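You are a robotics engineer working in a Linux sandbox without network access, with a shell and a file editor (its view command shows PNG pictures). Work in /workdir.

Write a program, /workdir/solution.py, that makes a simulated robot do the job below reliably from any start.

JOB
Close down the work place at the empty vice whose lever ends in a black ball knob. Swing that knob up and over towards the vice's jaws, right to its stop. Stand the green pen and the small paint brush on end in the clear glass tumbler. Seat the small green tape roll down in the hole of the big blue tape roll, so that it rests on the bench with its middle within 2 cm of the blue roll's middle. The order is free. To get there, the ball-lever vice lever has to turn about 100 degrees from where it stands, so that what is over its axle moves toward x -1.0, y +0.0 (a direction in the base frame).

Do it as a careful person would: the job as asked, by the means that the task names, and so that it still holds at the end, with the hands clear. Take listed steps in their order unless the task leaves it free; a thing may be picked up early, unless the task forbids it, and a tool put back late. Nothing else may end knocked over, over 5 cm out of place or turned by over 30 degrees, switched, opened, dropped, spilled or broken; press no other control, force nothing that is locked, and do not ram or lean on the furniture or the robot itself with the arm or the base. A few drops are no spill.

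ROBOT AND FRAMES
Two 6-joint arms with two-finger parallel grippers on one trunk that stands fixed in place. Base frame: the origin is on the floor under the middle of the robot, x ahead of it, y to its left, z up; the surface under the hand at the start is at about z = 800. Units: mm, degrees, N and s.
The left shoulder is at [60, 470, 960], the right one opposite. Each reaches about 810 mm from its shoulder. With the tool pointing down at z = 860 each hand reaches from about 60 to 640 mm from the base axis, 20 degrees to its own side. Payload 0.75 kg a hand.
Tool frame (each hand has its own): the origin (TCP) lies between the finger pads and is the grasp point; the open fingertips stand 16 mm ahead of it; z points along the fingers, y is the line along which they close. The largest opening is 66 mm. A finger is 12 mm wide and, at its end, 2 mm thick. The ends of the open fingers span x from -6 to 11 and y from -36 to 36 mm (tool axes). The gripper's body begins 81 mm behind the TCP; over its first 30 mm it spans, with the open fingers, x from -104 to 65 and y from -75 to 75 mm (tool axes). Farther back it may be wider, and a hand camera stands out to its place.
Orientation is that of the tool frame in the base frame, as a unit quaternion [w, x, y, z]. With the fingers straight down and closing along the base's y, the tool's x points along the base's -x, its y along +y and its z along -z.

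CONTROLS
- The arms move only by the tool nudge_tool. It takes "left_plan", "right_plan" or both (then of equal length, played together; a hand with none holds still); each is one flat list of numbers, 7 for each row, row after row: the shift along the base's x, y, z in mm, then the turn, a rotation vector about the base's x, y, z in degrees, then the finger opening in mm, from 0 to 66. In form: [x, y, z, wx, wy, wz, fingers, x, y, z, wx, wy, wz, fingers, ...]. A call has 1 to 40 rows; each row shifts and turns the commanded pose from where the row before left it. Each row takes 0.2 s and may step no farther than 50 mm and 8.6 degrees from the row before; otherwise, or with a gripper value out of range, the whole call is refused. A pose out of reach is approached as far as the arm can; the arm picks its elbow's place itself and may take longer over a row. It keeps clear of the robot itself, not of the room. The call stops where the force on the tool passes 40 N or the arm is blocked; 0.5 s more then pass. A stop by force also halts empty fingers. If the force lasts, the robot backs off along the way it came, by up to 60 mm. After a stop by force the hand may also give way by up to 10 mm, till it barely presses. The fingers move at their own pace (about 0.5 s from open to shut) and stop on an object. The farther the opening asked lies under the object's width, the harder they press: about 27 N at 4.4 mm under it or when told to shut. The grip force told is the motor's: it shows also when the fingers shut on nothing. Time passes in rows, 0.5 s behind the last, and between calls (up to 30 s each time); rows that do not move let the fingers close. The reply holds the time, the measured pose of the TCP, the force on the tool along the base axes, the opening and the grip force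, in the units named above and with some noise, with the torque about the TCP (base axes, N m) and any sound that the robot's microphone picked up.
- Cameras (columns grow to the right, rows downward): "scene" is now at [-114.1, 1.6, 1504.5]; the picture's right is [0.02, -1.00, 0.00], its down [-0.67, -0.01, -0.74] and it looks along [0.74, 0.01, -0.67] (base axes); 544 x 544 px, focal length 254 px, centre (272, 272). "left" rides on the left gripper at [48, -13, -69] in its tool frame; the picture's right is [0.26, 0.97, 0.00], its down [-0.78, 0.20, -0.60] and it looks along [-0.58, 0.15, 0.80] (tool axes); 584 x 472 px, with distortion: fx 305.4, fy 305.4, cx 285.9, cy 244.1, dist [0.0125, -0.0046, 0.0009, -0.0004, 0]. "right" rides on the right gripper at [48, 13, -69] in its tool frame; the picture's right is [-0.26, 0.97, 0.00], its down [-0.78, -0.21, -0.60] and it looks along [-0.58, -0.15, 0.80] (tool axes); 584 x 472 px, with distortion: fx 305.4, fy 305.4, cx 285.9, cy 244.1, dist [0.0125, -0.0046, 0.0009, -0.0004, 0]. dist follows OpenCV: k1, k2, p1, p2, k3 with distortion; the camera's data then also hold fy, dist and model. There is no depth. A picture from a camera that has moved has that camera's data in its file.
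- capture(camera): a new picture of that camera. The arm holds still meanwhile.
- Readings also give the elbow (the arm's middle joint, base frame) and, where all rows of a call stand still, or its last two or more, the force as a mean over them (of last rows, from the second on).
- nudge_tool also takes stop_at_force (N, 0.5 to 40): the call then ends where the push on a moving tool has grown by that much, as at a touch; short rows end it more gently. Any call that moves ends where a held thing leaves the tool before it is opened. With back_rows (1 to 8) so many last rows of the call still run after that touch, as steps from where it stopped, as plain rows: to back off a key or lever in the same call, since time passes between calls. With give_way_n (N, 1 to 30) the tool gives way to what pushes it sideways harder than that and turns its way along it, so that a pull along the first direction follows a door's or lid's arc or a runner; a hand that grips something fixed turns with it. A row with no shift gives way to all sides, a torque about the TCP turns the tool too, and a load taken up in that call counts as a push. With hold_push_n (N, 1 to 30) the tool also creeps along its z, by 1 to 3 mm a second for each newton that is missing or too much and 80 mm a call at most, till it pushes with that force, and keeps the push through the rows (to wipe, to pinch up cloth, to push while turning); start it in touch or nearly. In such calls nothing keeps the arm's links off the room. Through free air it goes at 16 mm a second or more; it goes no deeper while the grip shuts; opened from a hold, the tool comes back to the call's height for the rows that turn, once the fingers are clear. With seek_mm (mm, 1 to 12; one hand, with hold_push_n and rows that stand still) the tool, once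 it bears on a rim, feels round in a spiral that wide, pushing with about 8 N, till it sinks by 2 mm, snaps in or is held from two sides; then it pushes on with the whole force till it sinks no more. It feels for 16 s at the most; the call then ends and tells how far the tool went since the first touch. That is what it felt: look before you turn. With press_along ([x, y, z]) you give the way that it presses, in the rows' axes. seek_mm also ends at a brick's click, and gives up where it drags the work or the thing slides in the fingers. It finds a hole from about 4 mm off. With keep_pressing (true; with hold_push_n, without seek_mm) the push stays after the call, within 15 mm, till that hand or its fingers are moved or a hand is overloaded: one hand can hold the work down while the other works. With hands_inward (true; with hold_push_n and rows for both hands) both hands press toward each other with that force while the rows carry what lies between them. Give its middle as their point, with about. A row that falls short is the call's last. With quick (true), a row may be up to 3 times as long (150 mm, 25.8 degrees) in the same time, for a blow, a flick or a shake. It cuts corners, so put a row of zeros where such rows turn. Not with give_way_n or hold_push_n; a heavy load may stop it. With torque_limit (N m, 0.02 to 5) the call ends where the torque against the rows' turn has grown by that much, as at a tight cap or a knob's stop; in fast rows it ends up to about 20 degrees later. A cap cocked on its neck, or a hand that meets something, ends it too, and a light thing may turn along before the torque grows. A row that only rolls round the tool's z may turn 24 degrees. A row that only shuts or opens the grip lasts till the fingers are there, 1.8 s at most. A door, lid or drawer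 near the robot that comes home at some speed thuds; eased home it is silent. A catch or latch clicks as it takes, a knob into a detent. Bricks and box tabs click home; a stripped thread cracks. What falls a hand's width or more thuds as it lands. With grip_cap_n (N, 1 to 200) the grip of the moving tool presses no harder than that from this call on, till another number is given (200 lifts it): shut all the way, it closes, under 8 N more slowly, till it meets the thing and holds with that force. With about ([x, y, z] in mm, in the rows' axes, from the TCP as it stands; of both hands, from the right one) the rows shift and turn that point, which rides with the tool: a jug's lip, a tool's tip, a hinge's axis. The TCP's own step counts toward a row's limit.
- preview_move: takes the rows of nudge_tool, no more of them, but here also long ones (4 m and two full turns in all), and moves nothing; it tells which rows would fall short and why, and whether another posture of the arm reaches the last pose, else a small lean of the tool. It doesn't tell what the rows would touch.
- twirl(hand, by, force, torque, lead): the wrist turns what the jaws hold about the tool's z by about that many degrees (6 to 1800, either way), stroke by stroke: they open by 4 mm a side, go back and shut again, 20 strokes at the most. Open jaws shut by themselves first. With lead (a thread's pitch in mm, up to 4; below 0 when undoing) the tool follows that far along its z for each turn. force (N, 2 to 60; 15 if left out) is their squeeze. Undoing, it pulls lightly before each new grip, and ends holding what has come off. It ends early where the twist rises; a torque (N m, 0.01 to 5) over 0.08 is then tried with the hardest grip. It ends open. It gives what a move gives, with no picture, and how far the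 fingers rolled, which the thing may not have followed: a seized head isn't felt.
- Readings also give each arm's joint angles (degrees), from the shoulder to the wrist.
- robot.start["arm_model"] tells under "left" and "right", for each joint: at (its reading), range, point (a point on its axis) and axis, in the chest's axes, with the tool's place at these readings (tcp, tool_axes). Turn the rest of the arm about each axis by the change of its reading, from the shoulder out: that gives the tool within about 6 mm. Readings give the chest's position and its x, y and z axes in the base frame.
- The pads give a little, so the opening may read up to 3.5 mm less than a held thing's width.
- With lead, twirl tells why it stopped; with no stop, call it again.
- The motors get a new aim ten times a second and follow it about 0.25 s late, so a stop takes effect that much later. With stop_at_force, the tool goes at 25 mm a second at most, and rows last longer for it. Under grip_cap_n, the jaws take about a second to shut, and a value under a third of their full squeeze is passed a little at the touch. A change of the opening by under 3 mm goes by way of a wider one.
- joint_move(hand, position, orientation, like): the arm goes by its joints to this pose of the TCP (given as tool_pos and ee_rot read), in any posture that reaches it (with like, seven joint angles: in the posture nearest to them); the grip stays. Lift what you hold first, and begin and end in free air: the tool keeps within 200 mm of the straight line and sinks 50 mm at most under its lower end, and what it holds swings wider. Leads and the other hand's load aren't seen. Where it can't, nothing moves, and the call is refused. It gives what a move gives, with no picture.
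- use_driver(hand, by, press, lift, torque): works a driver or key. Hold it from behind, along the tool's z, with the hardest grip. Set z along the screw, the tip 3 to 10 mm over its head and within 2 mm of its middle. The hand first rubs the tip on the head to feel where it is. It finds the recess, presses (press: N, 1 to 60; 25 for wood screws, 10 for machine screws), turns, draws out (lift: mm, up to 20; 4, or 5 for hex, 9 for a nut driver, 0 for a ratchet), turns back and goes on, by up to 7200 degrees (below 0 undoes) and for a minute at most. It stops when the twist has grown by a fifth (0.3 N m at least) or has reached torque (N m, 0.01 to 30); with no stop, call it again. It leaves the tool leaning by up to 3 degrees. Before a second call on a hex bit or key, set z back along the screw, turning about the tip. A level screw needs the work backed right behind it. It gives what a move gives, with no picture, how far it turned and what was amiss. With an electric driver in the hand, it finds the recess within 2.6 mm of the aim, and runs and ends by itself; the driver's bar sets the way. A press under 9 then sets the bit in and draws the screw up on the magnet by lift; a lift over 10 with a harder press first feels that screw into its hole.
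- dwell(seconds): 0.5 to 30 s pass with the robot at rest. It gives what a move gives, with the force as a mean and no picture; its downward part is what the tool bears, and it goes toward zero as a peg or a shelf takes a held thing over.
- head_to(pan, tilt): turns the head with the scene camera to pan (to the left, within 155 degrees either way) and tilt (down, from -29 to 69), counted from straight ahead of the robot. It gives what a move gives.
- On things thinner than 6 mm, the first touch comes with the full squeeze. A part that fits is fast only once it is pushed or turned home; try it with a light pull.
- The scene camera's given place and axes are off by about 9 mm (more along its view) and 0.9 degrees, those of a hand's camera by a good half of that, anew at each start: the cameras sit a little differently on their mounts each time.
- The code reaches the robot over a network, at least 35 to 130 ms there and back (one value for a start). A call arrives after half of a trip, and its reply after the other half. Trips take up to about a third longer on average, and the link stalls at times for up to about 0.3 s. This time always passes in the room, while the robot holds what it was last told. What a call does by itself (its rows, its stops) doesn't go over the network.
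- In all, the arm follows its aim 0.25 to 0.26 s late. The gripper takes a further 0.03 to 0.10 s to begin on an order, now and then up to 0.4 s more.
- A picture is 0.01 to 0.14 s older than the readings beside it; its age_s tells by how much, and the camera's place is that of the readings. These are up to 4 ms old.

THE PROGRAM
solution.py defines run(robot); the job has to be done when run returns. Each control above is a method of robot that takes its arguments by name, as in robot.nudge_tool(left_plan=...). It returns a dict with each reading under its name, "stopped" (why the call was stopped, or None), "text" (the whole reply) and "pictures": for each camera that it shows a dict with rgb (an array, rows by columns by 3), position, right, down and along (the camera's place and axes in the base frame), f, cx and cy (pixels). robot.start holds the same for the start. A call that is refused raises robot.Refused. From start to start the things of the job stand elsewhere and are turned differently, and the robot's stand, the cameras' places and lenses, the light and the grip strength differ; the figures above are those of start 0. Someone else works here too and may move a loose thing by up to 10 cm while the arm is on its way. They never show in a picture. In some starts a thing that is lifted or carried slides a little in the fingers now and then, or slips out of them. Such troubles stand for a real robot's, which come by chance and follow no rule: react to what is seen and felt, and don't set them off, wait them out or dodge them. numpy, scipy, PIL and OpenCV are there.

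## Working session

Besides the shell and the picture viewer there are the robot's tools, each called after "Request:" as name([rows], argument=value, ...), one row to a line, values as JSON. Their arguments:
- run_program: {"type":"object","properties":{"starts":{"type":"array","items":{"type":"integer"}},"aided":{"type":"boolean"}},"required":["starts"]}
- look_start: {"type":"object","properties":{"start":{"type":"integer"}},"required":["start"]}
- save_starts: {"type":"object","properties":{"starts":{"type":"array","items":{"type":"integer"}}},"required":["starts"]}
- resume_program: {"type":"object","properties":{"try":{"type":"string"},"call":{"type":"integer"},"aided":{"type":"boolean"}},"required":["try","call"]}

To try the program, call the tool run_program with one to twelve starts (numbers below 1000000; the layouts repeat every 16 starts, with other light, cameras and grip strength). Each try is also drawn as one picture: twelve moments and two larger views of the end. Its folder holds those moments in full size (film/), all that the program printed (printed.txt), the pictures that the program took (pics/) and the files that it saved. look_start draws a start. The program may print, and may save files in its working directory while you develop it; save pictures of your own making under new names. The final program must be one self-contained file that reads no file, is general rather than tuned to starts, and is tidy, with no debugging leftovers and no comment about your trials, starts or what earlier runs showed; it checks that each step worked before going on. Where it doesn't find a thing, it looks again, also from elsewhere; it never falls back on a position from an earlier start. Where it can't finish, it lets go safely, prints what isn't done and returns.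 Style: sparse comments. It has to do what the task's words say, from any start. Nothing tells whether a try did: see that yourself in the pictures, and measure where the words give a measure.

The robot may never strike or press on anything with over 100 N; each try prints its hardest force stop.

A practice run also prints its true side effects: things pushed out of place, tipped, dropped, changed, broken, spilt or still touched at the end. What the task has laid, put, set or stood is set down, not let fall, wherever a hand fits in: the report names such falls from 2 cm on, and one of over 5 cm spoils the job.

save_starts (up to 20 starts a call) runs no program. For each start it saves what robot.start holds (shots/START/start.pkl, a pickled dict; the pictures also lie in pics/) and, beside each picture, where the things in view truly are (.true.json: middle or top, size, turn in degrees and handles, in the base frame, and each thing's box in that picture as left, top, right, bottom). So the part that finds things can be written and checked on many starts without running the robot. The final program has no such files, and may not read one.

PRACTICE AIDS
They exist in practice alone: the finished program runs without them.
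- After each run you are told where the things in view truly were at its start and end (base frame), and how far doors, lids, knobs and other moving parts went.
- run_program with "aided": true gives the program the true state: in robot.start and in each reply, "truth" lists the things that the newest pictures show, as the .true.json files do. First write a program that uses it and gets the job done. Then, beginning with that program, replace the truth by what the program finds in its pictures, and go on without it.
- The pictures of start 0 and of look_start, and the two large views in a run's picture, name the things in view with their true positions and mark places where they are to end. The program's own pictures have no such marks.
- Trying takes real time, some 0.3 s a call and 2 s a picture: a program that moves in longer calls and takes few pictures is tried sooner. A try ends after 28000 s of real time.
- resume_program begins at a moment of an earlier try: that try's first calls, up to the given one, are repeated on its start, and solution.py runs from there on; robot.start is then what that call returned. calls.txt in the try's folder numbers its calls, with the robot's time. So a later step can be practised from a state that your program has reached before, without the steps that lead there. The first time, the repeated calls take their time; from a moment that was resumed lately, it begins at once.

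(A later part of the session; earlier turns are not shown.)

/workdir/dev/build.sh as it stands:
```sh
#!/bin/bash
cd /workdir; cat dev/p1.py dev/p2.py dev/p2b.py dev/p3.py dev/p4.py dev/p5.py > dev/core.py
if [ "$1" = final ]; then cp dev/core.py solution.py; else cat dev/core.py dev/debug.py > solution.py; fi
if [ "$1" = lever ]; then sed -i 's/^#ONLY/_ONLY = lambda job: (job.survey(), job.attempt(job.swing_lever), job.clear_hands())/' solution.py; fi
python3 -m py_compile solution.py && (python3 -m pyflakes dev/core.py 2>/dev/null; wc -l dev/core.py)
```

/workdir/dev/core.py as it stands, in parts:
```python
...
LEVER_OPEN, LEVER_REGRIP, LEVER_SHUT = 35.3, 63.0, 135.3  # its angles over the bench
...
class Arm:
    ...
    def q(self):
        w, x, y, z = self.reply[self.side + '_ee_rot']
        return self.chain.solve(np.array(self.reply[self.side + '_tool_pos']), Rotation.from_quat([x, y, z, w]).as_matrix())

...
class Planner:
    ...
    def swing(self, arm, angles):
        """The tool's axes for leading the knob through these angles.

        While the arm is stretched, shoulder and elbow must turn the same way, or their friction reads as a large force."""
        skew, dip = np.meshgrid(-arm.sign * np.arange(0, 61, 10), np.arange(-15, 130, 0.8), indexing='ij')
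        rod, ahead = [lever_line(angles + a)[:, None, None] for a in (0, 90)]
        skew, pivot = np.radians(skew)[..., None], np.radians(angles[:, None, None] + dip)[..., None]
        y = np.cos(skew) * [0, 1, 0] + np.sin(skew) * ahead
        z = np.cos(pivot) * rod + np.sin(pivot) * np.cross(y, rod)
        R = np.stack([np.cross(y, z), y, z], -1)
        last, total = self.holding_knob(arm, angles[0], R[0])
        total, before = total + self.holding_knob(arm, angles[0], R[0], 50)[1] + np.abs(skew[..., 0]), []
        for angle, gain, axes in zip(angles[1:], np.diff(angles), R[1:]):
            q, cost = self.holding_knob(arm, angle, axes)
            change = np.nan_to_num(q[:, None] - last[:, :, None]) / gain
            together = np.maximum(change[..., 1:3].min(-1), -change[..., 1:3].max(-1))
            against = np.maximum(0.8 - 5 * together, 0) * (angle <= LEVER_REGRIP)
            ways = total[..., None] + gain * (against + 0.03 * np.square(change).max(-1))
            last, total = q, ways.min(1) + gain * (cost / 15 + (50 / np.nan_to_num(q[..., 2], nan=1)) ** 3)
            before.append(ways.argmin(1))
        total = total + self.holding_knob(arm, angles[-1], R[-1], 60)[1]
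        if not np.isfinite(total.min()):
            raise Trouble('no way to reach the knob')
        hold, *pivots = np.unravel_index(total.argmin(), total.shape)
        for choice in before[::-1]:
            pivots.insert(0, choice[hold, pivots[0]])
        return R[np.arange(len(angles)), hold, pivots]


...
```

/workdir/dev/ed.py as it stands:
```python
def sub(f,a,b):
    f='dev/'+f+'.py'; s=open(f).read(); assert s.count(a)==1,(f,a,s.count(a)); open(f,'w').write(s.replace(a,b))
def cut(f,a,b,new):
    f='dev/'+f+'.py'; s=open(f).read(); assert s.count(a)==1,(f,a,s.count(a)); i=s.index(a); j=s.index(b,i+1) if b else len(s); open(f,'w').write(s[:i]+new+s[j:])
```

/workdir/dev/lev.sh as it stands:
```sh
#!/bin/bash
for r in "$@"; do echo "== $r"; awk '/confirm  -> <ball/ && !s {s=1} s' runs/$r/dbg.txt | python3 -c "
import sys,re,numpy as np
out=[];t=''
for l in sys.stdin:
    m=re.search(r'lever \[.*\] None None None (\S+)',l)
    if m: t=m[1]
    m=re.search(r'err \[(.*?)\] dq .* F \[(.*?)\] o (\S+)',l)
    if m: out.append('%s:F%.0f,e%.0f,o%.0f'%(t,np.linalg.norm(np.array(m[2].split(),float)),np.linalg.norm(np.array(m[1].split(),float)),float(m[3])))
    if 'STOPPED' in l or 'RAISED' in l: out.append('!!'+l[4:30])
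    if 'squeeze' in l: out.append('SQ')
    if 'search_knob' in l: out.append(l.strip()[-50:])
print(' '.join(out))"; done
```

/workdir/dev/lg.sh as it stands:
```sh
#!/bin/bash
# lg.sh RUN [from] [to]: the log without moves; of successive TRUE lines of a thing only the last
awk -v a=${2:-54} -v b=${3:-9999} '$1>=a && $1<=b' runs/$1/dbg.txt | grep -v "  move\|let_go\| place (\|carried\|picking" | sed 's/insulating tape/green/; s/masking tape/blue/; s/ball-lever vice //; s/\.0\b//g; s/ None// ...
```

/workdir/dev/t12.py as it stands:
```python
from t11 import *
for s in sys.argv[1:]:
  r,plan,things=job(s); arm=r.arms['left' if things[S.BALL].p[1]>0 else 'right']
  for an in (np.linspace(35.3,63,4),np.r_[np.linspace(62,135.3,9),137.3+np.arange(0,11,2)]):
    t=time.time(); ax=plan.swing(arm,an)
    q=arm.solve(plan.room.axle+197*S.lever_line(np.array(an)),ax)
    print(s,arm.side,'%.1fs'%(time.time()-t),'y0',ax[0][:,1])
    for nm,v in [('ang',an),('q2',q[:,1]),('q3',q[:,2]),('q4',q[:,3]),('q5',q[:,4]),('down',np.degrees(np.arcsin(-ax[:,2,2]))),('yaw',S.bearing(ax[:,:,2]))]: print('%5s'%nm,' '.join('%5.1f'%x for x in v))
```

```bash
cd /workdir && dev/lev.sh $(cd runs; ls -d 021_*)
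```

```text
== 021_start10
:F24,e4,o66 :F6,e4,o66 :F8,e3,o66 SQ 72.3:F11,e5,o31 SQ 72.3:F24,e3,o66 72.3:F22,e3,o66 72.3:F23,e2,o66 72.3:F19,e3,o66 knob [ 655.1  -96.8 1070.2] ax[100   0   0] s0.66> 72.3:F6,e3,o66 72.3:F20,e3,o66 72.3:F24,e1,o66 SQ -1.5:F13,e5,o32 -2.6:F26,e4,o32 -5.0:F13,e5,o32 -6.0:F33,e5,o32 -6.0:F32,e9,o32 SQ -6.0:F15,e3,o66 -6.0:F13,e1,o66 -6.0:F14,e2,o66 -6.0:F15,e2,o66 knob [ 414.7  -92.7 1014.3] ax[100   0   0] s0.65> -6.0:F12,e2,o66 -6.0:F8,e5,o66 -6.0:F12,e2,o66
== 021_start4
:F29,e8,o66 :F15,e3,o66 :F19,e2,o66 SQ 72.1:F11,e4,o31 SQ 72.0:F29,e2,o66 72.0:F18,e2,o66 72.0:F23,e4,o66 72.0:F32,e4,o66 knob [ 654.5  118.2 1070.5] ax[100   0   0] s0.76> 72.0:F8,e1,o66 72.0:F19,e7,o66 72.0:F10,e5,o66 72.0:F6,e3,o66 SQ 0.6:F12,e4,o32 -1.3:F21,e4,o32 -3.5:F12,e4,o32 -5.6:F27,e3,o32 -6.0:F19,e8,o32 SQ -6.0:F18,e3,o66 -6.0:F10,e2,o66 -6.0:F17,e2,o66 -6.0:F18,e5,o66 knob [ 410.8  115.1 1013.2] ax[100   0   0] s0.74> -6.0:F15,e4,o66 -6.0:F4,e3,o66
== 021_start6
:F23,e3,o66 :F24,e4,o66 :F23,e3,o66 SQ 72.8:F12,e3,o31 SQ 72.7:F28,e5,o66 72.7:F25,e2,o66 72.7:F24,e1,o66 72.7:F30,e5,o66 knob [ 663.1  120.5 1067. ] ax[100   0   0] s0.80> 72.7:F4,e2,o66 72.7:F22,e2,o66 SQ -0.1:F16,e3,o32 -2.1:F30,e3,o32 -3.4:F28,e5,o32 -5.4:F27,e5,o32 -6.0:F25,e9,o32 SQ -6.0:F18,e1,o66 -6.0:F18,e2,o66 -6.0:F16,e2,o66 -6.0:F18,e1,o66 knob [ 417.7  117.8 1012.2] ax[100   0   0] s0.70> -6.0:F14,e1,o66 -6.0:F6,e2,o66
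== 021_start9
:F21,e5,o66 :F16,e4,o66 :F11,e3,o66 SQ 71.7:F13,e1,o31 SQ 71.7:F24,e1,o66 71.7:F8,e5,o66 71.7:F22,e2,o66 71.7:F24,e3,o66 knob [ 654.6  211.2 1068.3] ax[100   0   0] s0.75> 71.7:F6,e2,o66 71.7:F19,e3,o66 71.7:F21,e1,o66 SQ -0.7:F28,e5,o32 -2.6:F29,e5,o32 -4.5:F31,e6,o32 -6.0:F37,e6,o32 !!STOPPED stopped in row 4 ( -6.0:F5,e10,o32 !!swing_lever RAISED Trouble SQ -6.0:F13,e2,o58 -6.0:F8,e4,o66 -6.0:F12,e2,o66 -6.0:F14,e1,o66 knob [ 416.3  212.8 1011.3] ax[100   0   0] s0.71> -6.0:F12,e2,o66 -6.0:F13,e1,o66 SQ -6.0:F15,e3,o33 -6.0:F17,e10,o33 SQ -6.0:F13,e2,o66 -6.0:F14,e1,o66 -6.0:F13,e1,o66 -6.0:F15,e3,o66 knob [ 414.4  213.8 1010.7] ax[100   0   0] s0.67> -6.0:F8,e1,o66 -6.0:F7,e1,o66
```

```bash
cd /workdir && export OMP_NUM_THREADS=1; python3 - <<'E'
import sys; sys.path.insert(0,'dev')
from ed import *
cut('p4','            change = np.nan_to_num(q[:, None]','            last, total = q','''            change = np.nan_to_num(q[:, None] - last[:, :, None])
            together = np.maximum(change[..., 1:3].min(-1), -change[..., 1:3].max(-1))
            against = 0 if LEVER_REGRIP < angle <= LEVER_SHUT else np.maximum(1 - together / 1.4, 0)
            ways = total[..., None] + (2 + gain / 2) * against + 0.03 * np.square(change).max(-1) / gain
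''')
sub('p4','''        While the arm is stretched, shoulder and elbow must turn the same way, or their friction reads as a large force."""''','''        At both ends shoulder and elbow should turn the same way: against each other, their friction reads as a large force."""''')
E
dev/build.sh; python3 dev/t12.py 014_start0 014_start9 014_start10 | grep "start\|q2\|q3\|down" | cut -c1-100; dev/lg.sh 014_start10 54 300 | head -120
```

```text
1363 dev/core.py
014_start0 left 0.4s y0 [ 0.44  0.64 -0.63]
   q2  55.7  51.5  48.0  44.5
   q3  45.9  44.6  42.8  41.6
 down   4.2  11.3  18.1  25.5
014_start0 left 1.8s y0 [ 0.15  0.98 -0.08]
   q2  40.1  34.6  29.4  24.8  21.0  18.2  16.4  15.8  16.7  18.2  19.7  18.1  19.7  18.3  16.9
   q3  61.2  70.1  77.3  83.3  89.1  94.4  99.0 103.3 107.1 109.2 110.6 109.2 110.7 109.0 105.8
 down   7.8   5.5   5.7   7.4   8.3   9.2  10.1  10.2   9.4   5.4   2.2   8.5   5.4  11.7  20.4
014_start9 left 0.3s y0 [ 0.44  0.64 -0.63]
   q2  45.4  41.9  38.3  34.8
   q3  62.7  61.3  59.7  57.6
 down   8.5  13.3  19.5  27.7
014_start9 left 1.3s y0 [0. 1. 0.]
   q2  29.3  24.1  19.0  14.4  10.2   6.8   4.1   2.7   2.2   3.6   5.1   6.5   3.9   5.3   3.4
   q3  76.2  83.4  89.7  95.6 100.9 106.5 111.5 116.9 121.4 124.0 125.9 127.4 126.1 127.7 126.3
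 down  13.8  12.2  12.2  13.0  14.6  15.4  17.0  17.0  17.8  13.8  10.6   8.2  15.4  13.0  19.4
014_start10 right 0.3s y0 [-0.5   0.5   0.71]
   q2  56.7  52.9  49.3  45.7
   q3  47.8  46.3  44.8  43.1
 down  -2.3   3.8  10.4  18.6
014_start10 right 1.6s y0 [-0.15  0.98  0.08]
   q2  39.3  34.0  29.0  24.5  20.7  18.0  16.6  16.2  17.3  18.7  17.2  18.6  17.3  18.7  17.3
   q3  63.0  71.5  78.6  84.8  90.1  95.2 100.4 104.5 108.0 109.6 108.0 109.7 107.8 109.5 106.8
 down   6.2   3.9   4.1   5.0   6.7   7.6   6.9   7.0   6.2   3.0   9.4   6.2  12.5   9.3  17.2
 60 search -> <blue roll [398.2 48.1 826.4] s0.91>
 66 search -> <green roll [242.2 291. 818.9] s0.97>
 67 TRUE green [296, 358, 809] 0 -99 [800, 819]
 68 confirm RAISED Trouble('the green roll has moved')
 68 pick RAISED Trouble('the green roll has moved')
 75 search -> <green roll [251.3 326.5 821.5] s0.16>
 81 search -> <green roll [296.6 353.4 819.3] s0.93>
 87 search -> <green roll [297.1 352.6 819.8] s0.97>
 90 confirm -> <green roll [297.4 352.3 819.8] s0.89>
 94 TRUE green [296, 358, 810] 0 -99 [800, 819]
 94 squeeze (0,) o 12.9 gf 29.4
 95 TRUE green [296, 357, 850] 0 -99 [840, 860]
 95 HAND green roll true [ 2. -24. 6.] pitch 69 len 24 model pitch 84 len 24
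 96 check_load -> <green roll [ 0.2 -23.6 6.9] ax[ 0 100 0] s0.80>
 96 pick (green roll) -> left
 97 TRUE green [396, 52, 855] 1 -71 [844, 865]
 97 HAND green roll true [ 3. -24. 5.] pitch 64 len 25 model pitch 89 len 24
 98 check_load -> <green roll [ 1. -23.5 6.9] ax[ 0 100 1] s0.80>
 99 confirm -> <blue roll [398.5 48. 826.4] s0.70>
100 TRUE green [397, 50, 834] 1 -71 [823, 844]
100 HAND green roll true [ 3. -25. 5.] pitch 63 len 25 model pitch 81 len 24
101 TRUE green [395, 54, 830] 1 -71 [820, 840]
101 HAND green roll true [ 3. -24. 6.] pitch 64 len 25 model pitch 81 len 24
102 TRUE green [398, 50, 832] 1 -70 [822, 842]
102 HAND green roll true [ 2. -25. 6.] pitch 69 len 25 model pitch 81 len 24
103 TRUE green [396, 54, 829] 1 -71 [819, 839]
103 HAND green roll true [ 3. -24. 6.] pitch 65 len 25 model pitch 81 len 24
104 TRUE green [397, 52, 831] 1 -71 [821, 841]
104 HAND green roll true [ 3. -23. 6.] pitch 66 len 24 model pitch 81 len 24
105 TRUE green [396, 53, 811] 1 -70 [801, 822]
105 HAND green roll true [ 2. -25. 6.] pitch 70 len 25 model pitch 81 len 24
106 TRUE green [397, 54, 809] 0 -71 [800, 819]
106 TRUE blue [403, 56, 812] 0 180 [800, 825]
106 squeeze (17.6,) o 17.7 gf 0.1
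113 search -> <blue roll [401.2 50.1 826.1] s0.80>
113 search -> <green roll [395.3 47.8 821.1] s0.96>
113 is_put (green roll) -> .
120 search -> <tumbler [ 299.1 -279.9 894.5] s0.91>
126 search -> <brush [ 324.5 -480.5 805.5] ax[-98 18 0] s0.88>
129 confirm -> <brush [ 325.3 -480.2 805.5] ax[-98 19 0] s0.83>
133 TRUE paint brush [305, -470, 806] 2 170 [800, 813]
133 squeeze (0,) o 15.6 gf 29
134 TRUE paint brush [305, -470, 846] 2 170 [839, 853]
134 HAND brush true [27. 1. 12.] pitch 23 len 29 model pitch 23 len 26
135 check_load -> <brush [ 1.9 0.2 10.2] ax[92 0 39] s0.76>
135 pick (brush) -> right
136 STOPPED stopped in row 11 (right hand): the held thing left the tool; the commanded pose is now the measur
136 TRUE paint brush [350, -443, 806] 0 -169 [800, 812]
136 HAND brush true [ 42. -25. 86.] pitch 64 len 99 model pitch 20 len 26
136 place RAISED Trouble('the right arm stopped: stopped in row 11 (right hand): the held thing left the tool;
138 squeeze (25,) o 25.2 gf 0.1
144 search -> <tumbler [ 300.6 -278.6 891.5] s0.89>
144 search_tumbler -> <brush [ 271.9 -299.3 903.2] ax[ 41 48 -77] s0.12>
144 is_put (brush) -> .
150 search -> <brush [ 370. -441.7 808.5] ax[-98 -18 0] s0.86>
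156 search -> <brush [ 370.2 -443. 807.1] ax[-99 -17 0] s0.87>
159 confirm -> <brush [ 370.4 -443.2 807.1] ax[-98 -18 0] s0.84>
162 TRUE paint brush [351, -444, 806] 1 -169 [800, 813]
162 squeeze (0,) o 15.3 gf 28.6
163 TRUE paint brush [358, -440, 806] 0 -171 [800, 812]
163 HAND brush true [ 5. 4. 46.] pitch 83 len 46 model pitch 22 len 27
163 check_load RAISED Trouble('the brush is not in the hand')
163 pick RAISED Trouble('the brush is not in the hand')
164 squeeze (25,) o 25.2 gf 0.1
170 search -> <tumbler [ 301.1 -279.8 891.1] s0.86>
170 search_tumbler -> <brush [ 303.7 -317.7 907.3] ax[ -9 19 -98] s0.12>
170 is_put (brush) -> .
176 search -> <brush [ 377.8 -440.1 807.4] ax[-99 -15 0] s0.88>
182 search -> <brush [ 377.9 -440.5 807.2] ax[-99 -15 0] s0.88>
184 confirm -> <brush [ 378.3 -440.7 807.2] ax[-99 -15 0] s0.84>
191 TRUE paint brush [358, -440, 806] 3 -171 [799, 813]
191 squeeze (0,) o 15.3 gf 28.8
192 TRUE paint brush [358, -440, 845] 3 -172 [837, 852]
192 HAND brush true [27. 1. 13.] pitch 26 len 30 model pitch 23 len 27
193 check_load -> <brush [ 2.1 0.4 11.2] ax[91 0 40] s0.76>
193 pick (brush) -> right
194 TRUE paint brush [385, -239, 931] 29 120 [888, 974]
194 HAND brush true [25. 2. 16.] pitch 33 len 30 model pitch 23 len 27
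195 confirm -> <tumbler [ 300.9 -281.9 891.1] s0.69>
196 TRUE paint brush [322, -299, 995] 82 116 [918, 1072]
196 HAND brush true [24. 2. 17.] pitch 35 len 29 model pitch 23 len 27
197 check_load -> <brush [ 0.3 0.7 12.1] ax[92 2 38] s0.49>
198 TRUE paint brush [320, -298, 994] 83 124 [916, 1071]
198 HAND brush true [24. 2. 16.] pitch 34 len 29 model pitch 24 len 26
199 TRUE paint brush [319, -298, 903] 84 128 [826, 981]
199 HAND brush true [24. 1. 17.] pitch 34 len 30 model pitch 24 len 26
200 TRUE paint brush [320, -296, 906] 83 123 [829, 984]
200 HAND brush true [25. 2. 17.] pitch 34 len 30 model pitch 24 len 26
201 TRUE paint brush [320, -297, 905] 83 123 [828, 983]
201 HAND brush true [25. 2. 17.] pitch 34 len 30 model pitch 24 len 26
202 TRUE paint brush [320, -299, 889] 83 122 [811, 966]
202 HAND brush true [24. 1. 16.] pitch 33 len 29 model pitch 24 len 26
203 TRUE paint brush [322, -298, 889] 83 124 [811, 966]
203 HAND brush true [24. 2. 16.] pitch 33 len 29 model pitch 24 len 26
204 TRUE paint brush [322, -300, 888] 80 124 [811, 965]
204 squeeze (29.3,) o 29.2 gf 0.1
211 search -> <tumbler [ 299.8 -280.7 894.1] s0.79>
211 search_tumbler -> <brush [ 318.2 -309.5 915.7] ax[-11 19 -97] s0.64>
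211 is_put (brush) -> .
217 search -> <pen [ 414.2 -290.6 804.7] ax[-68 73 0] s0.95>
220 confirm -> <pen [ 415.4 -291.2 804.7] ax[-68 73 0] s0.86>
224 TRUE green pen [417, -281, 804] 1 133 [800, 808]
224 squeeze (0,) o 7.5 gf 28.8
225 TRUE green pen [417, -282, 843] 1 133 [839, 847]
225 HAND pen true [56. 1. 17.] pitch 17 len 59 model pitch 16 len 56
226 check_load -> <pen [47.9 0.4 23.5] ax[97 1 22] s0.80>
226 pick (pen) -> right
227 TRUE green pen [299, -203, 999] 15 161 [978, 1020]
227 HAND pen true [55. 1. 18.] pitch 18 len 58 model pitch 14 len 54
228 confirm -> <tumbler [ 300.6 -279.1 894.1] s0.75>
229 STOPPED stopped in row 8 (right hand): the held thing left the tool; the commanded pose is now the measure
229 TRUE green pen [478, -312, 805] 124 -34 [799, 811]
229 HAND pen true [-23. 7. 269.] pitch 95 len 270 model pitch 14 len 54
229 place RAISED Trouble('the right arm stopped: stopped in row 8 (right hand): the held thing left the tool; 
230 TRUE green pen [478, -312, 804] 120 -34 [798, 810]
231 squeeze (25,) o 25.2 gf 0
237 search -> <tumbler [ 300.7 -280.9 892.6] s0.85>
237 search_tumbler -> <pen [ 324.4 -261.7 878.1] ax[ -1 -4 100] s0.05>
237 is_put (pen) -> .
243 search -> <pen [ 329.1 -254.8 837.4] ax[ 5 -100 0] s0.03>
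```

```bash
cd /workdir && ls && wc -l dev/p*.py solution.py && cat dev/build.sh
```

```text
__pycache__
dev
pics
runs
shots
solution.py
start0
   120 dev/p1.py
   203 dev/p2.py
   268 dev/p2b.py
   210 dev/p3.py
   216 dev/p4.py
   346 dev/p5.py
  1450 solution.py
  2813 total
#!/bin/bash
cd /workdir; cat dev/p1.py dev/p2.py dev/p2b.py dev/p3.py dev/p4.py dev/p5.py > dev/core.py
if [ "$1" = final ]; then cp dev/core.py solution.py; else cat dev/core.py dev/debug.py > solution.py; fi
if [ "$1" = lever ]; then sed -i 's/^#ONLY/_ONLY = lambda job: (job.survey(), job.attempt(job.swing_lever), job.clear_hands())/' solution.py; fi
python3 -m py_compile solution.py && (python3 -m pyflakes dev/core.py 2>/dev/null; wc -l dev/core.py)
```

```bash
cd /workdir && cat dev/p1.py dev/p2.py
```

```text
"""Closes down the work place: tape roll into tape roll, brush and pen into the tumbler, vice lever over."""
import cv2
import numpy as np
from scipy import ndimage, sparse
from scipy.optimize import least_squares
from scipy.sparse.linalg import spsolve
from scipy.spatial import KDTree
from scipy.spatial.transform import Rotation

BENCH = 800.0
UP = np.array([0.0, 0.0, 1.0])
DOWN = np.diag([-1.0, 1.0, -1.0])
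OPEN = 66.0
TIP = 16.0
JOINTS = [0, 1, 3, 4, 5, 6]
DEPTH = 81.0  # of the tumbler, from its rim to its floor
LEVER = 197.0  # from axle to knob
LEVER_OPEN, LEVER_REGRIP, LEVER_SHUT = 35.3, 63.0, 135.3  # its angles over the bench
LEVER_BEYOND = 12.0  # the stop is felt for that much past shut


class Trouble(Exception):
    """A step did not go as planned."""


# ---------------------------------------------------------------- geometry

def turn(vector):
    vector = np.asarray(vector, float)
    return Rotation.from_rotvec(np.radians(vector).reshape(-1, 3)).as_matrix().reshape(vector.shape + (3,))


def turn_of(matrix):
    return np.degrees(Rotation.from_matrix(matrix).as_rotvec())


def unit(v):
    v = np.asarray(v, float)
    return v / np.linalg.norm(v, axis=-1, keepdims=True)


def norm(v):
    return np.linalg.norm(v, axis=-1)


def heading(yaw):
    a = np.radians(yaw)
    return np.stack([np.cos(a), np.sin(a), np.zeros_like(a)], -1)


def bearing(v):
    return np.degrees(np.arctan2(v[..., 1], v[..., 0]))


def lever_line(angle):
    a = np.radians(angle)
    return np.stack([np.cos(a), np.zeros_like(a), np.sin(a)], -1)


def attitude(yaw, pitch=0.0):
    """Fingers down, the camera looking towards yaw, then swung up that way by pitch."""
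    yaw, pitch = np.broadcast_arrays(np.asarray(yaw, float), np.asarray(pitch, float))
    return turn(yaw[..., None] * UP) @ turn(pitch[..., None] * [0, -1, 0]) @ DOWN


def apply(R, v):
    return np.einsum('...ij,...j->...i', R, v)


def cross_matrix(v):
    return np.cross(np.eye(3), np.asarray(v)[..., None, :])


def grid(*axes):
    return [a.ravel() for a in np.meshgrid(*axes, indexing='ij')]


class Chain:
    """Kinematics of one arm; all methods take batches."""

    def __init__(self, model, chest):
        self.axes = unit(np.array(model['axis'])[JOINTS])
        self.points = np.array(model['point'])[JOINTS] + chest
        self.tcp, self.tool = np.array(model['tcp']) + chest, np.array(model['tool_axes']).T
        self.tcp, self.tool, self.axes, self.points = self.frames(-np.array(model['at'])[JOINTS])
        self.low, self.high = np.array(model['range'])[JOINTS].T

    def frames(self, q):
        R, t, axes, points = np.eye(3), np.zeros(np.shape(q)[:-1] + (3,)), [], []
        for j, (axis, point) in enumerate(zip(self.axes, self.points)):
            step = turn(q[..., j, None] * axis)
            t = t + apply(R, point - step @ point)
            R = R @ step
            axes.append(R @ axis)
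            points.append(R @ point + t)
        return R @ self.tcp + t, R @ self.tool, np.stack(axes, -2), np.stack(points, -2)

    def pose(self, q):
        return self.frames(q)[:2]

    def solve(self, p, R):
        """Joint angles with the elbow up and the wrist bent down; NaN where out of reach."""
        shoulder, elbow, wrist = self.points[[1, 2, 4]]
        upper, fore = elbow - shoulder, wrist - elbow
        a, b = norm(upper), norm(fore)
        d = p - R @ (self.tool.T @ (self.tcp - wrist)) - shoulder
        reach = (norm(d) ** 2 - a * a - b * b) / (2 * a * b)
        bend = np.arccos(np.clip(reach, -1, 1))
        rise = np.arctan2(d[..., 2], norm(d[..., :2])) + np.arctan2(b * np.sin(bend), a + b * np.cos(bend))
        q = np.zeros(d.shape[:-1] + (6,))
        q[..., 0] = bearing(d) * self.axes[0, 2]
        q[..., 1] = np.degrees(np.arctan2(upper[2], upper[0]) - rise)
        q[..., 2] = np.degrees(np.arctan2(fore[2], fore[0]) - rise + bend) - q[..., 1]
        basis = np.c_[self.axes[3], self.axes[4], np.cross(self.axes[3], self.axes[4])]
        M = basis.T @ self.tool @ np.swapaxes(self.pose(q)[1], -1, -2) @ R @ self.tool.T @ basis
        q[..., 3] = np.degrees(np.arctan2(M[..., 1, 0], -M[..., 2, 0]))
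        q[..., 4] = np.degrees(np.arccos(np.clip(M[..., 0, 0], -1, 1)))
        q[..., 5] = np.degrees(np.arctan2(M[..., 0, 1], M[..., 0, 2])) * np.sign(self.axes[3] @ self.axes[5])
        return np.where(np.abs(reach)[..., None] < 1, q, np.nan)


# ---------------------------------------------------------------- pictures

FINGER = np.array([[x, y, z] for xs, ys, z in [((-6, 6), (0, 2), TIP), ((-25, 26), (0, 27), -40), ((-30, 20), (0, 27), -55)]
                   for x in xs for y in ys], float)


class View:
    """A picture with the pose of its camera: origin C and axes R (right, down, along)."""

    def __init__(self, picture, arm=None, distance=300):
        self.rgb = np.asarray(picture['rgb'], np.float32)
        self.f, self.centre = float(picture['f']), np.array([picture['cx'], picture['cy']], np.float32)
        self.dist = np.array(picture.get('dist', np.zeros(5)), float)
        self.C = np.array(picture['position'], float)
        self.R = Rotation.from_matrix(np.c_[picture['right'], picture['down'], picture['along']]).as_matrix()
        self.told = self.C, self.R
        self.arm = arm
        self.free = np.ones(self.rgb.shape[:2], bool)
        r, g, b = np.moveaxis(cv2.GaussianBlur(self.rgb, (0, 0), 0.6), 2, 0)
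        blue = (b - r) / (b + r + 25)
        top = np.percentile(blue, 90)
        self.blue = blue - np.clip(top - 0.37, -0.03, 0.1)
        light = (r + g + b) / 3
        gain = 110 / np.clip(np.median(light[blue > top - 0.1]), 70, 150)
        warm = -self.blue * (b + r + 25) * gain
        self.looks = dict(green=np.clip((g - np.maximum(r, b)) * gain / 30, 0, 1), tan=np.clip(warm / 40 + 0.25, 0, 1),
                          solid=np.minimum(warm / 35, 0), dark=np.clip(1.7 - light * gain / 50, 0, 1),
                          shade=-np.log(light * gain + 10) / 0.4,
                          mat=cv2.erode(((self.blue > 0.18) & (g > r + 0.2 * (b - r)) & (g < b)).astype(np.float32), None))
        if distance < 250:
            self.looks = {look: cv2.GaussianBlur(image, (0, 0), 300 / distance - 0.6) for look, image in self.looks.items()}
        if arm:
            tool = self.R @ arm.mount[1].T
            self.q = arm.chain.solve(self.C - tool @ arm.mount[0], tool)
        self.place(np.zeros(6))

    def place(self, slack):
        C, R = self.arm.camera(self.q) if self.arm else self.told
        self.C, self.R, self.slack = C + slack[:3], turn(slack[3:]) @ R, slack

    def pixels(self, local):
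        depth = np.maximum(local[..., 2], 1e-3)
        x, y = np.clip(local[..., 0] / depth, -9, 9), np.clip(local[..., 1] / depth, -9, 9)
        k1, k2, p1, p2, _ = self.dist.tolist()
        r = np.minimum(x * x + y * y, 3)
        scale = 1 + k1 * r + k2 * r * r
        return self.centre + self.f * np.stack([x * scale + 2 * p1 * x * y + p2 * (r + 2 * x * x),
                                                y * scale + 2 * p2 * x * y + p1 * (r + 2 * y * y)], -1)

    def project(self, points):
        return self.pixels((points - self.C).astype(np.float32) @ self.R.astype(np.float32))

    def flat(self, pixels):
        scaled = ((np.asarray(pixels, float) - self.centre) / self.f).reshape(-1, 1, 2)
        return cv2.undistortPoints(scaled, np.eye(3), self.dist).reshape(-1, 2)

    def rays(self, pixels):
        flat = self.flat(pixels)
        return unit(np.c_[flat, np.ones(len(flat))] @ self.R.T)

    def onto(self, pixels, z):
        rays = self.rays(pixels)
        return self.C + rays * ((z - self.C[2]) / np.minimum(rays[:, 2], -1e-3))[:, None]

    def at(self, look, points):
        """How much the points have that look; NaN outside the picture and behind the fingers."""
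        return lookup(np.where(self.free, self.looks[look], np.float32('nan')), self.project(points))


def lookup(image, pixels):
    flat = pixels.reshape(-1, 2).astype(np.float32)
    padded = np.zeros((len(flat) // 1024 + 1, 1024, 2), np.float32)
    padded.reshape(-1, 2)[:len(flat)] = flat
    values = cv2.remap(image, padded, None, cv2.INTER_LINEAR, borderValue=np.nan)
    return values.ravel()[:len(flat)].reshape(pixels.shape[:-1])


def finger_corners(views):
    """Pixels of the two fingertips' near corners, from pictures that differ only in the background."""
    finger = np.percentile([v.blue for v in views], 75, axis=0)
    limit = np.percentile(finger, 80) * 0.55
    labels, _ = ndimage.label(ndimage.binary_opening(finger < limit, iterations=1))
    corners = []
    for inward in (1, -1):
        rim = labels[200:, :3] if inward > 0 else labels[200:, -3:]
        rows, columns = np.nonzero(labels == np.bincount(rim[rim > 0]).argmax())
        own = inward * (columns - labels.shape[1] / 2) < 0
        rows, columns = rows[own], columns[own]
        best = np.argsort(rows - 0.7 * inward * columns)[:2]
        corners.append([columns[best].mean() + 0.5 * inward, rows[best].mean() - 1])
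    return np.array(corners)


def match_features(views):
    sift = cv2.SIFT_create(contrastThreshold=0.012, enable_precise_upscale=True)
    spots, marks = [], []
    for v in views:
        grey = cv2.cvtColor(v.rgb.astype(np.uint8), cv2.COLOR_RGB2GRAY)
        keys, d = sift.detectAndCompute(grey, ndimage.binary_erosion(v.free, iterations=4).astype(np.uint8))
        spots.append(v.flat([k.pt for k in keys]))
        marks.append(np.sqrt(d / d.sum(1, keepdims=True)))
    first = np.cumsum([0] + [len(s) for s in spots])
    links = []
    for i, j in zip(*np.triu_indices(len(views), 1)):
        alike = marks[i] @ marks[j].T
        best = alike.argmax(1)
        second, top = 1 - np.partition(alike, -2, axis=1)[:, -2:].T
        good = np.nonzero((alike.argmax(0)[best] == np.arange(len(best))) & (top < 0.6 * second))[0]
        links.append(np.c_[first[i] + good, first[j] + best[good]])
    return np.repeat(np.arange(len(views)), np.diff(first)), np.vstack(spots), np.vstack(links)


def meet(origins, rays, tolerance):
    """The point nearest to most of the rays, and by what angle each misses it."""
    across = np.eye(3) - rays[:, :, None] * rays[:, None, :]
    weight = np.ones(len(rays))
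    for _ in range(5):
        M = across * weight[:, None, None]
        point = np.linalg.solve(M.sum(0) + 1e-9 * np.eye(3), apply(M, origins).sum(0))
        miss = norm(unit(point - origins) - rays)
        weight = 1 / (1 + (2 * miss / tolerance) ** 2)
    return point, miss


def landmarks(views, owner, spots, links, tolerance):
    """Points seen in three or more views: their places, and (spot, point) for each sighting."""
    C, R = np.array([v.C for v in views])[owner], np.array([v.R for v in views])[owner]
    rays = unit(apply(R, np.c_[spots, np.ones(len(spots))]))
    a, b = links.T
    links = links[np.abs((unit(np.cross(rays[a], C[b] - C[a])) * rays[b]).sum(1)) < tolerance]
    graph = sparse.coo_matrix((np.ones(len(links)), links.T), shape=(len(spots),) * 2)
    group = sparse.csgraph.connected_components(graph, directed=False)[1]
    points, sightings = [], []
    for g in np.nonzero(np.bincount(group) >= 3)[0]:
        members = np.nonzero(group == g)[0]
        point, miss = meet(C[members], rays[members], tolerance)
        members = members[miss < tolerance]
        if len(set(owner[members])) >= 3 and np.ptp(rays[members], axis=0).max() > 0.15 \
                and abs(point[2] - BENCH - 110) < 160 and norm(point - C[members]).min() > 80:
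            sightings += [(m, len(points)) for m in members]
            points.append(point)
    if len(points) < 40:
        raise Trouble('too few landmarks to calibrate the arms')
    return np.array(points), np.array(sightings)


def calibrate(views, arms, features, tolerances, anchors=()):
    """Bundle adjustment of each arm's joint offsets, footing and camera mount.

    Anchors are landmarks of known height: (place, [(view, spot), ...])."""
    owner, spots, links = features
    count, size = len(views), len(ERROR_SPREAD)
    spread = np.concatenate([np.tile(ERROR_SPREAD, len(arms))] + [np.repeat((0.4, 0.1) if v.arm else (12, 1), 3) for v in views])
    state = np.concatenate([arm.error for arm in arms] + [v.slack for v in views])
    own_part = size * len(arms)

    def settle():
        """Poses the views from the state; returns how their poses change with it."""
        chain = np.c_[np.zeros((6 * count, own_part)), np.eye(6 * count)]
        for k, arm in enumerate(arms):
            arm.error = state[size * k:size * (k + 1)]
            index = [i for i, v in enumerate(views) if v.arm is arm]
            for i, slope in zip(index, arm.camera_slopes(np.array([views[i].q for i in index]))):
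                chain[6 * i:6 * i + 6, size * k:size * (k + 1)] = slope
        for v, slack in zip(views, state[own_part:].reshape(-1, 6)):
            v.place(slack)
        return sparse.csr_matrix(chain)

    settle()
    for tolerance in tolerances:
        points, sightings = landmarks(views, owner, spots, links, tolerance)
        cam, spot, which = owner[sightings[:, 0]], spots[sightings[:, 0]], sightings[:, 1]
        plain = len(points)
        for place, seen in anchors:
            cam, spot = np.r_[cam, [i for i, _ in seen]], np.vstack([spot, [s for _, s in seen]])
            which, points = np.r_[which, [len(points)] * len(seen)], np.vstack([points, place])
        given, anchored = points, np.outer(np.arange(len(points)) >= plain, UP)
        columns = np.c_[6 * cam[:, None] + np.arange(6), 6 * count + 3 * which[:, None] + np.arange(3)]
        for _ in range(6):
            chain = settle()
            C, R = np.array([v.C for v in views])[cam], np.array([v.R for v in views])[cam]
            local = apply(np.swapaxes(R, 1, 2), points[which] - C)
            flat = local[:, :2] / local[:, 2:]
            miss = flat - spot
            weight = np.where(which < plain, 500, 1200) / np.sqrt(1 + (norm(miss) * 4 / tolerance) ** 2)
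            D = np.concatenate([np.tile(np.eye(2), (len(flat), 1, 1)), -flat[:, :, None]], 2)
            by_point = D @ np.swapaxes(R, 1, 2) * (weight / local[:, 2])[:, None, None]
            J = np.concatenate([-by_point, np.radians(by_point @ cross_matrix(points[which] - C)), by_point], 2)
            A = sparse.csr_matrix((J.ravel(), (np.repeat(np.arange(2 * len(J)), 9), np.repeat(columns, 2, 0).ravel())))
            A = A @ sparse.block_diag([chain, sparse.identity(points.size)])
            H, pull = np.diag(spread ** -2.0), state / spread ** 2
            for k, arm in enumerate(arms):
                part = slice(size * k + 12, size * (k + 1))
                misfit = arm.corner_misfit(state[part])
                slope = np.array([arm.corner_misfit(state[part] + 0.01 * e) - misfit for e in np.eye(6)]) / 0.01
                H[part, part] += slope @ slope.T
                pull[part] += slope @ misfit
            hold = (1e-4 + anchored * 3 / (1 + (points - given) ** 2 / 4)).ravel()
            H = A.T @ A + sparse.block_diag([H, sparse.diags(hold)])
            step = spsolve(H.tocsc(), A.T @ (miss * weight[:, None]).ravel() + np.r_[pull, hold * (points - given).ravel()])
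            state, points = state - step[:len(state)], points - step[len(state):].reshape(-1, 3)
    settle()
```

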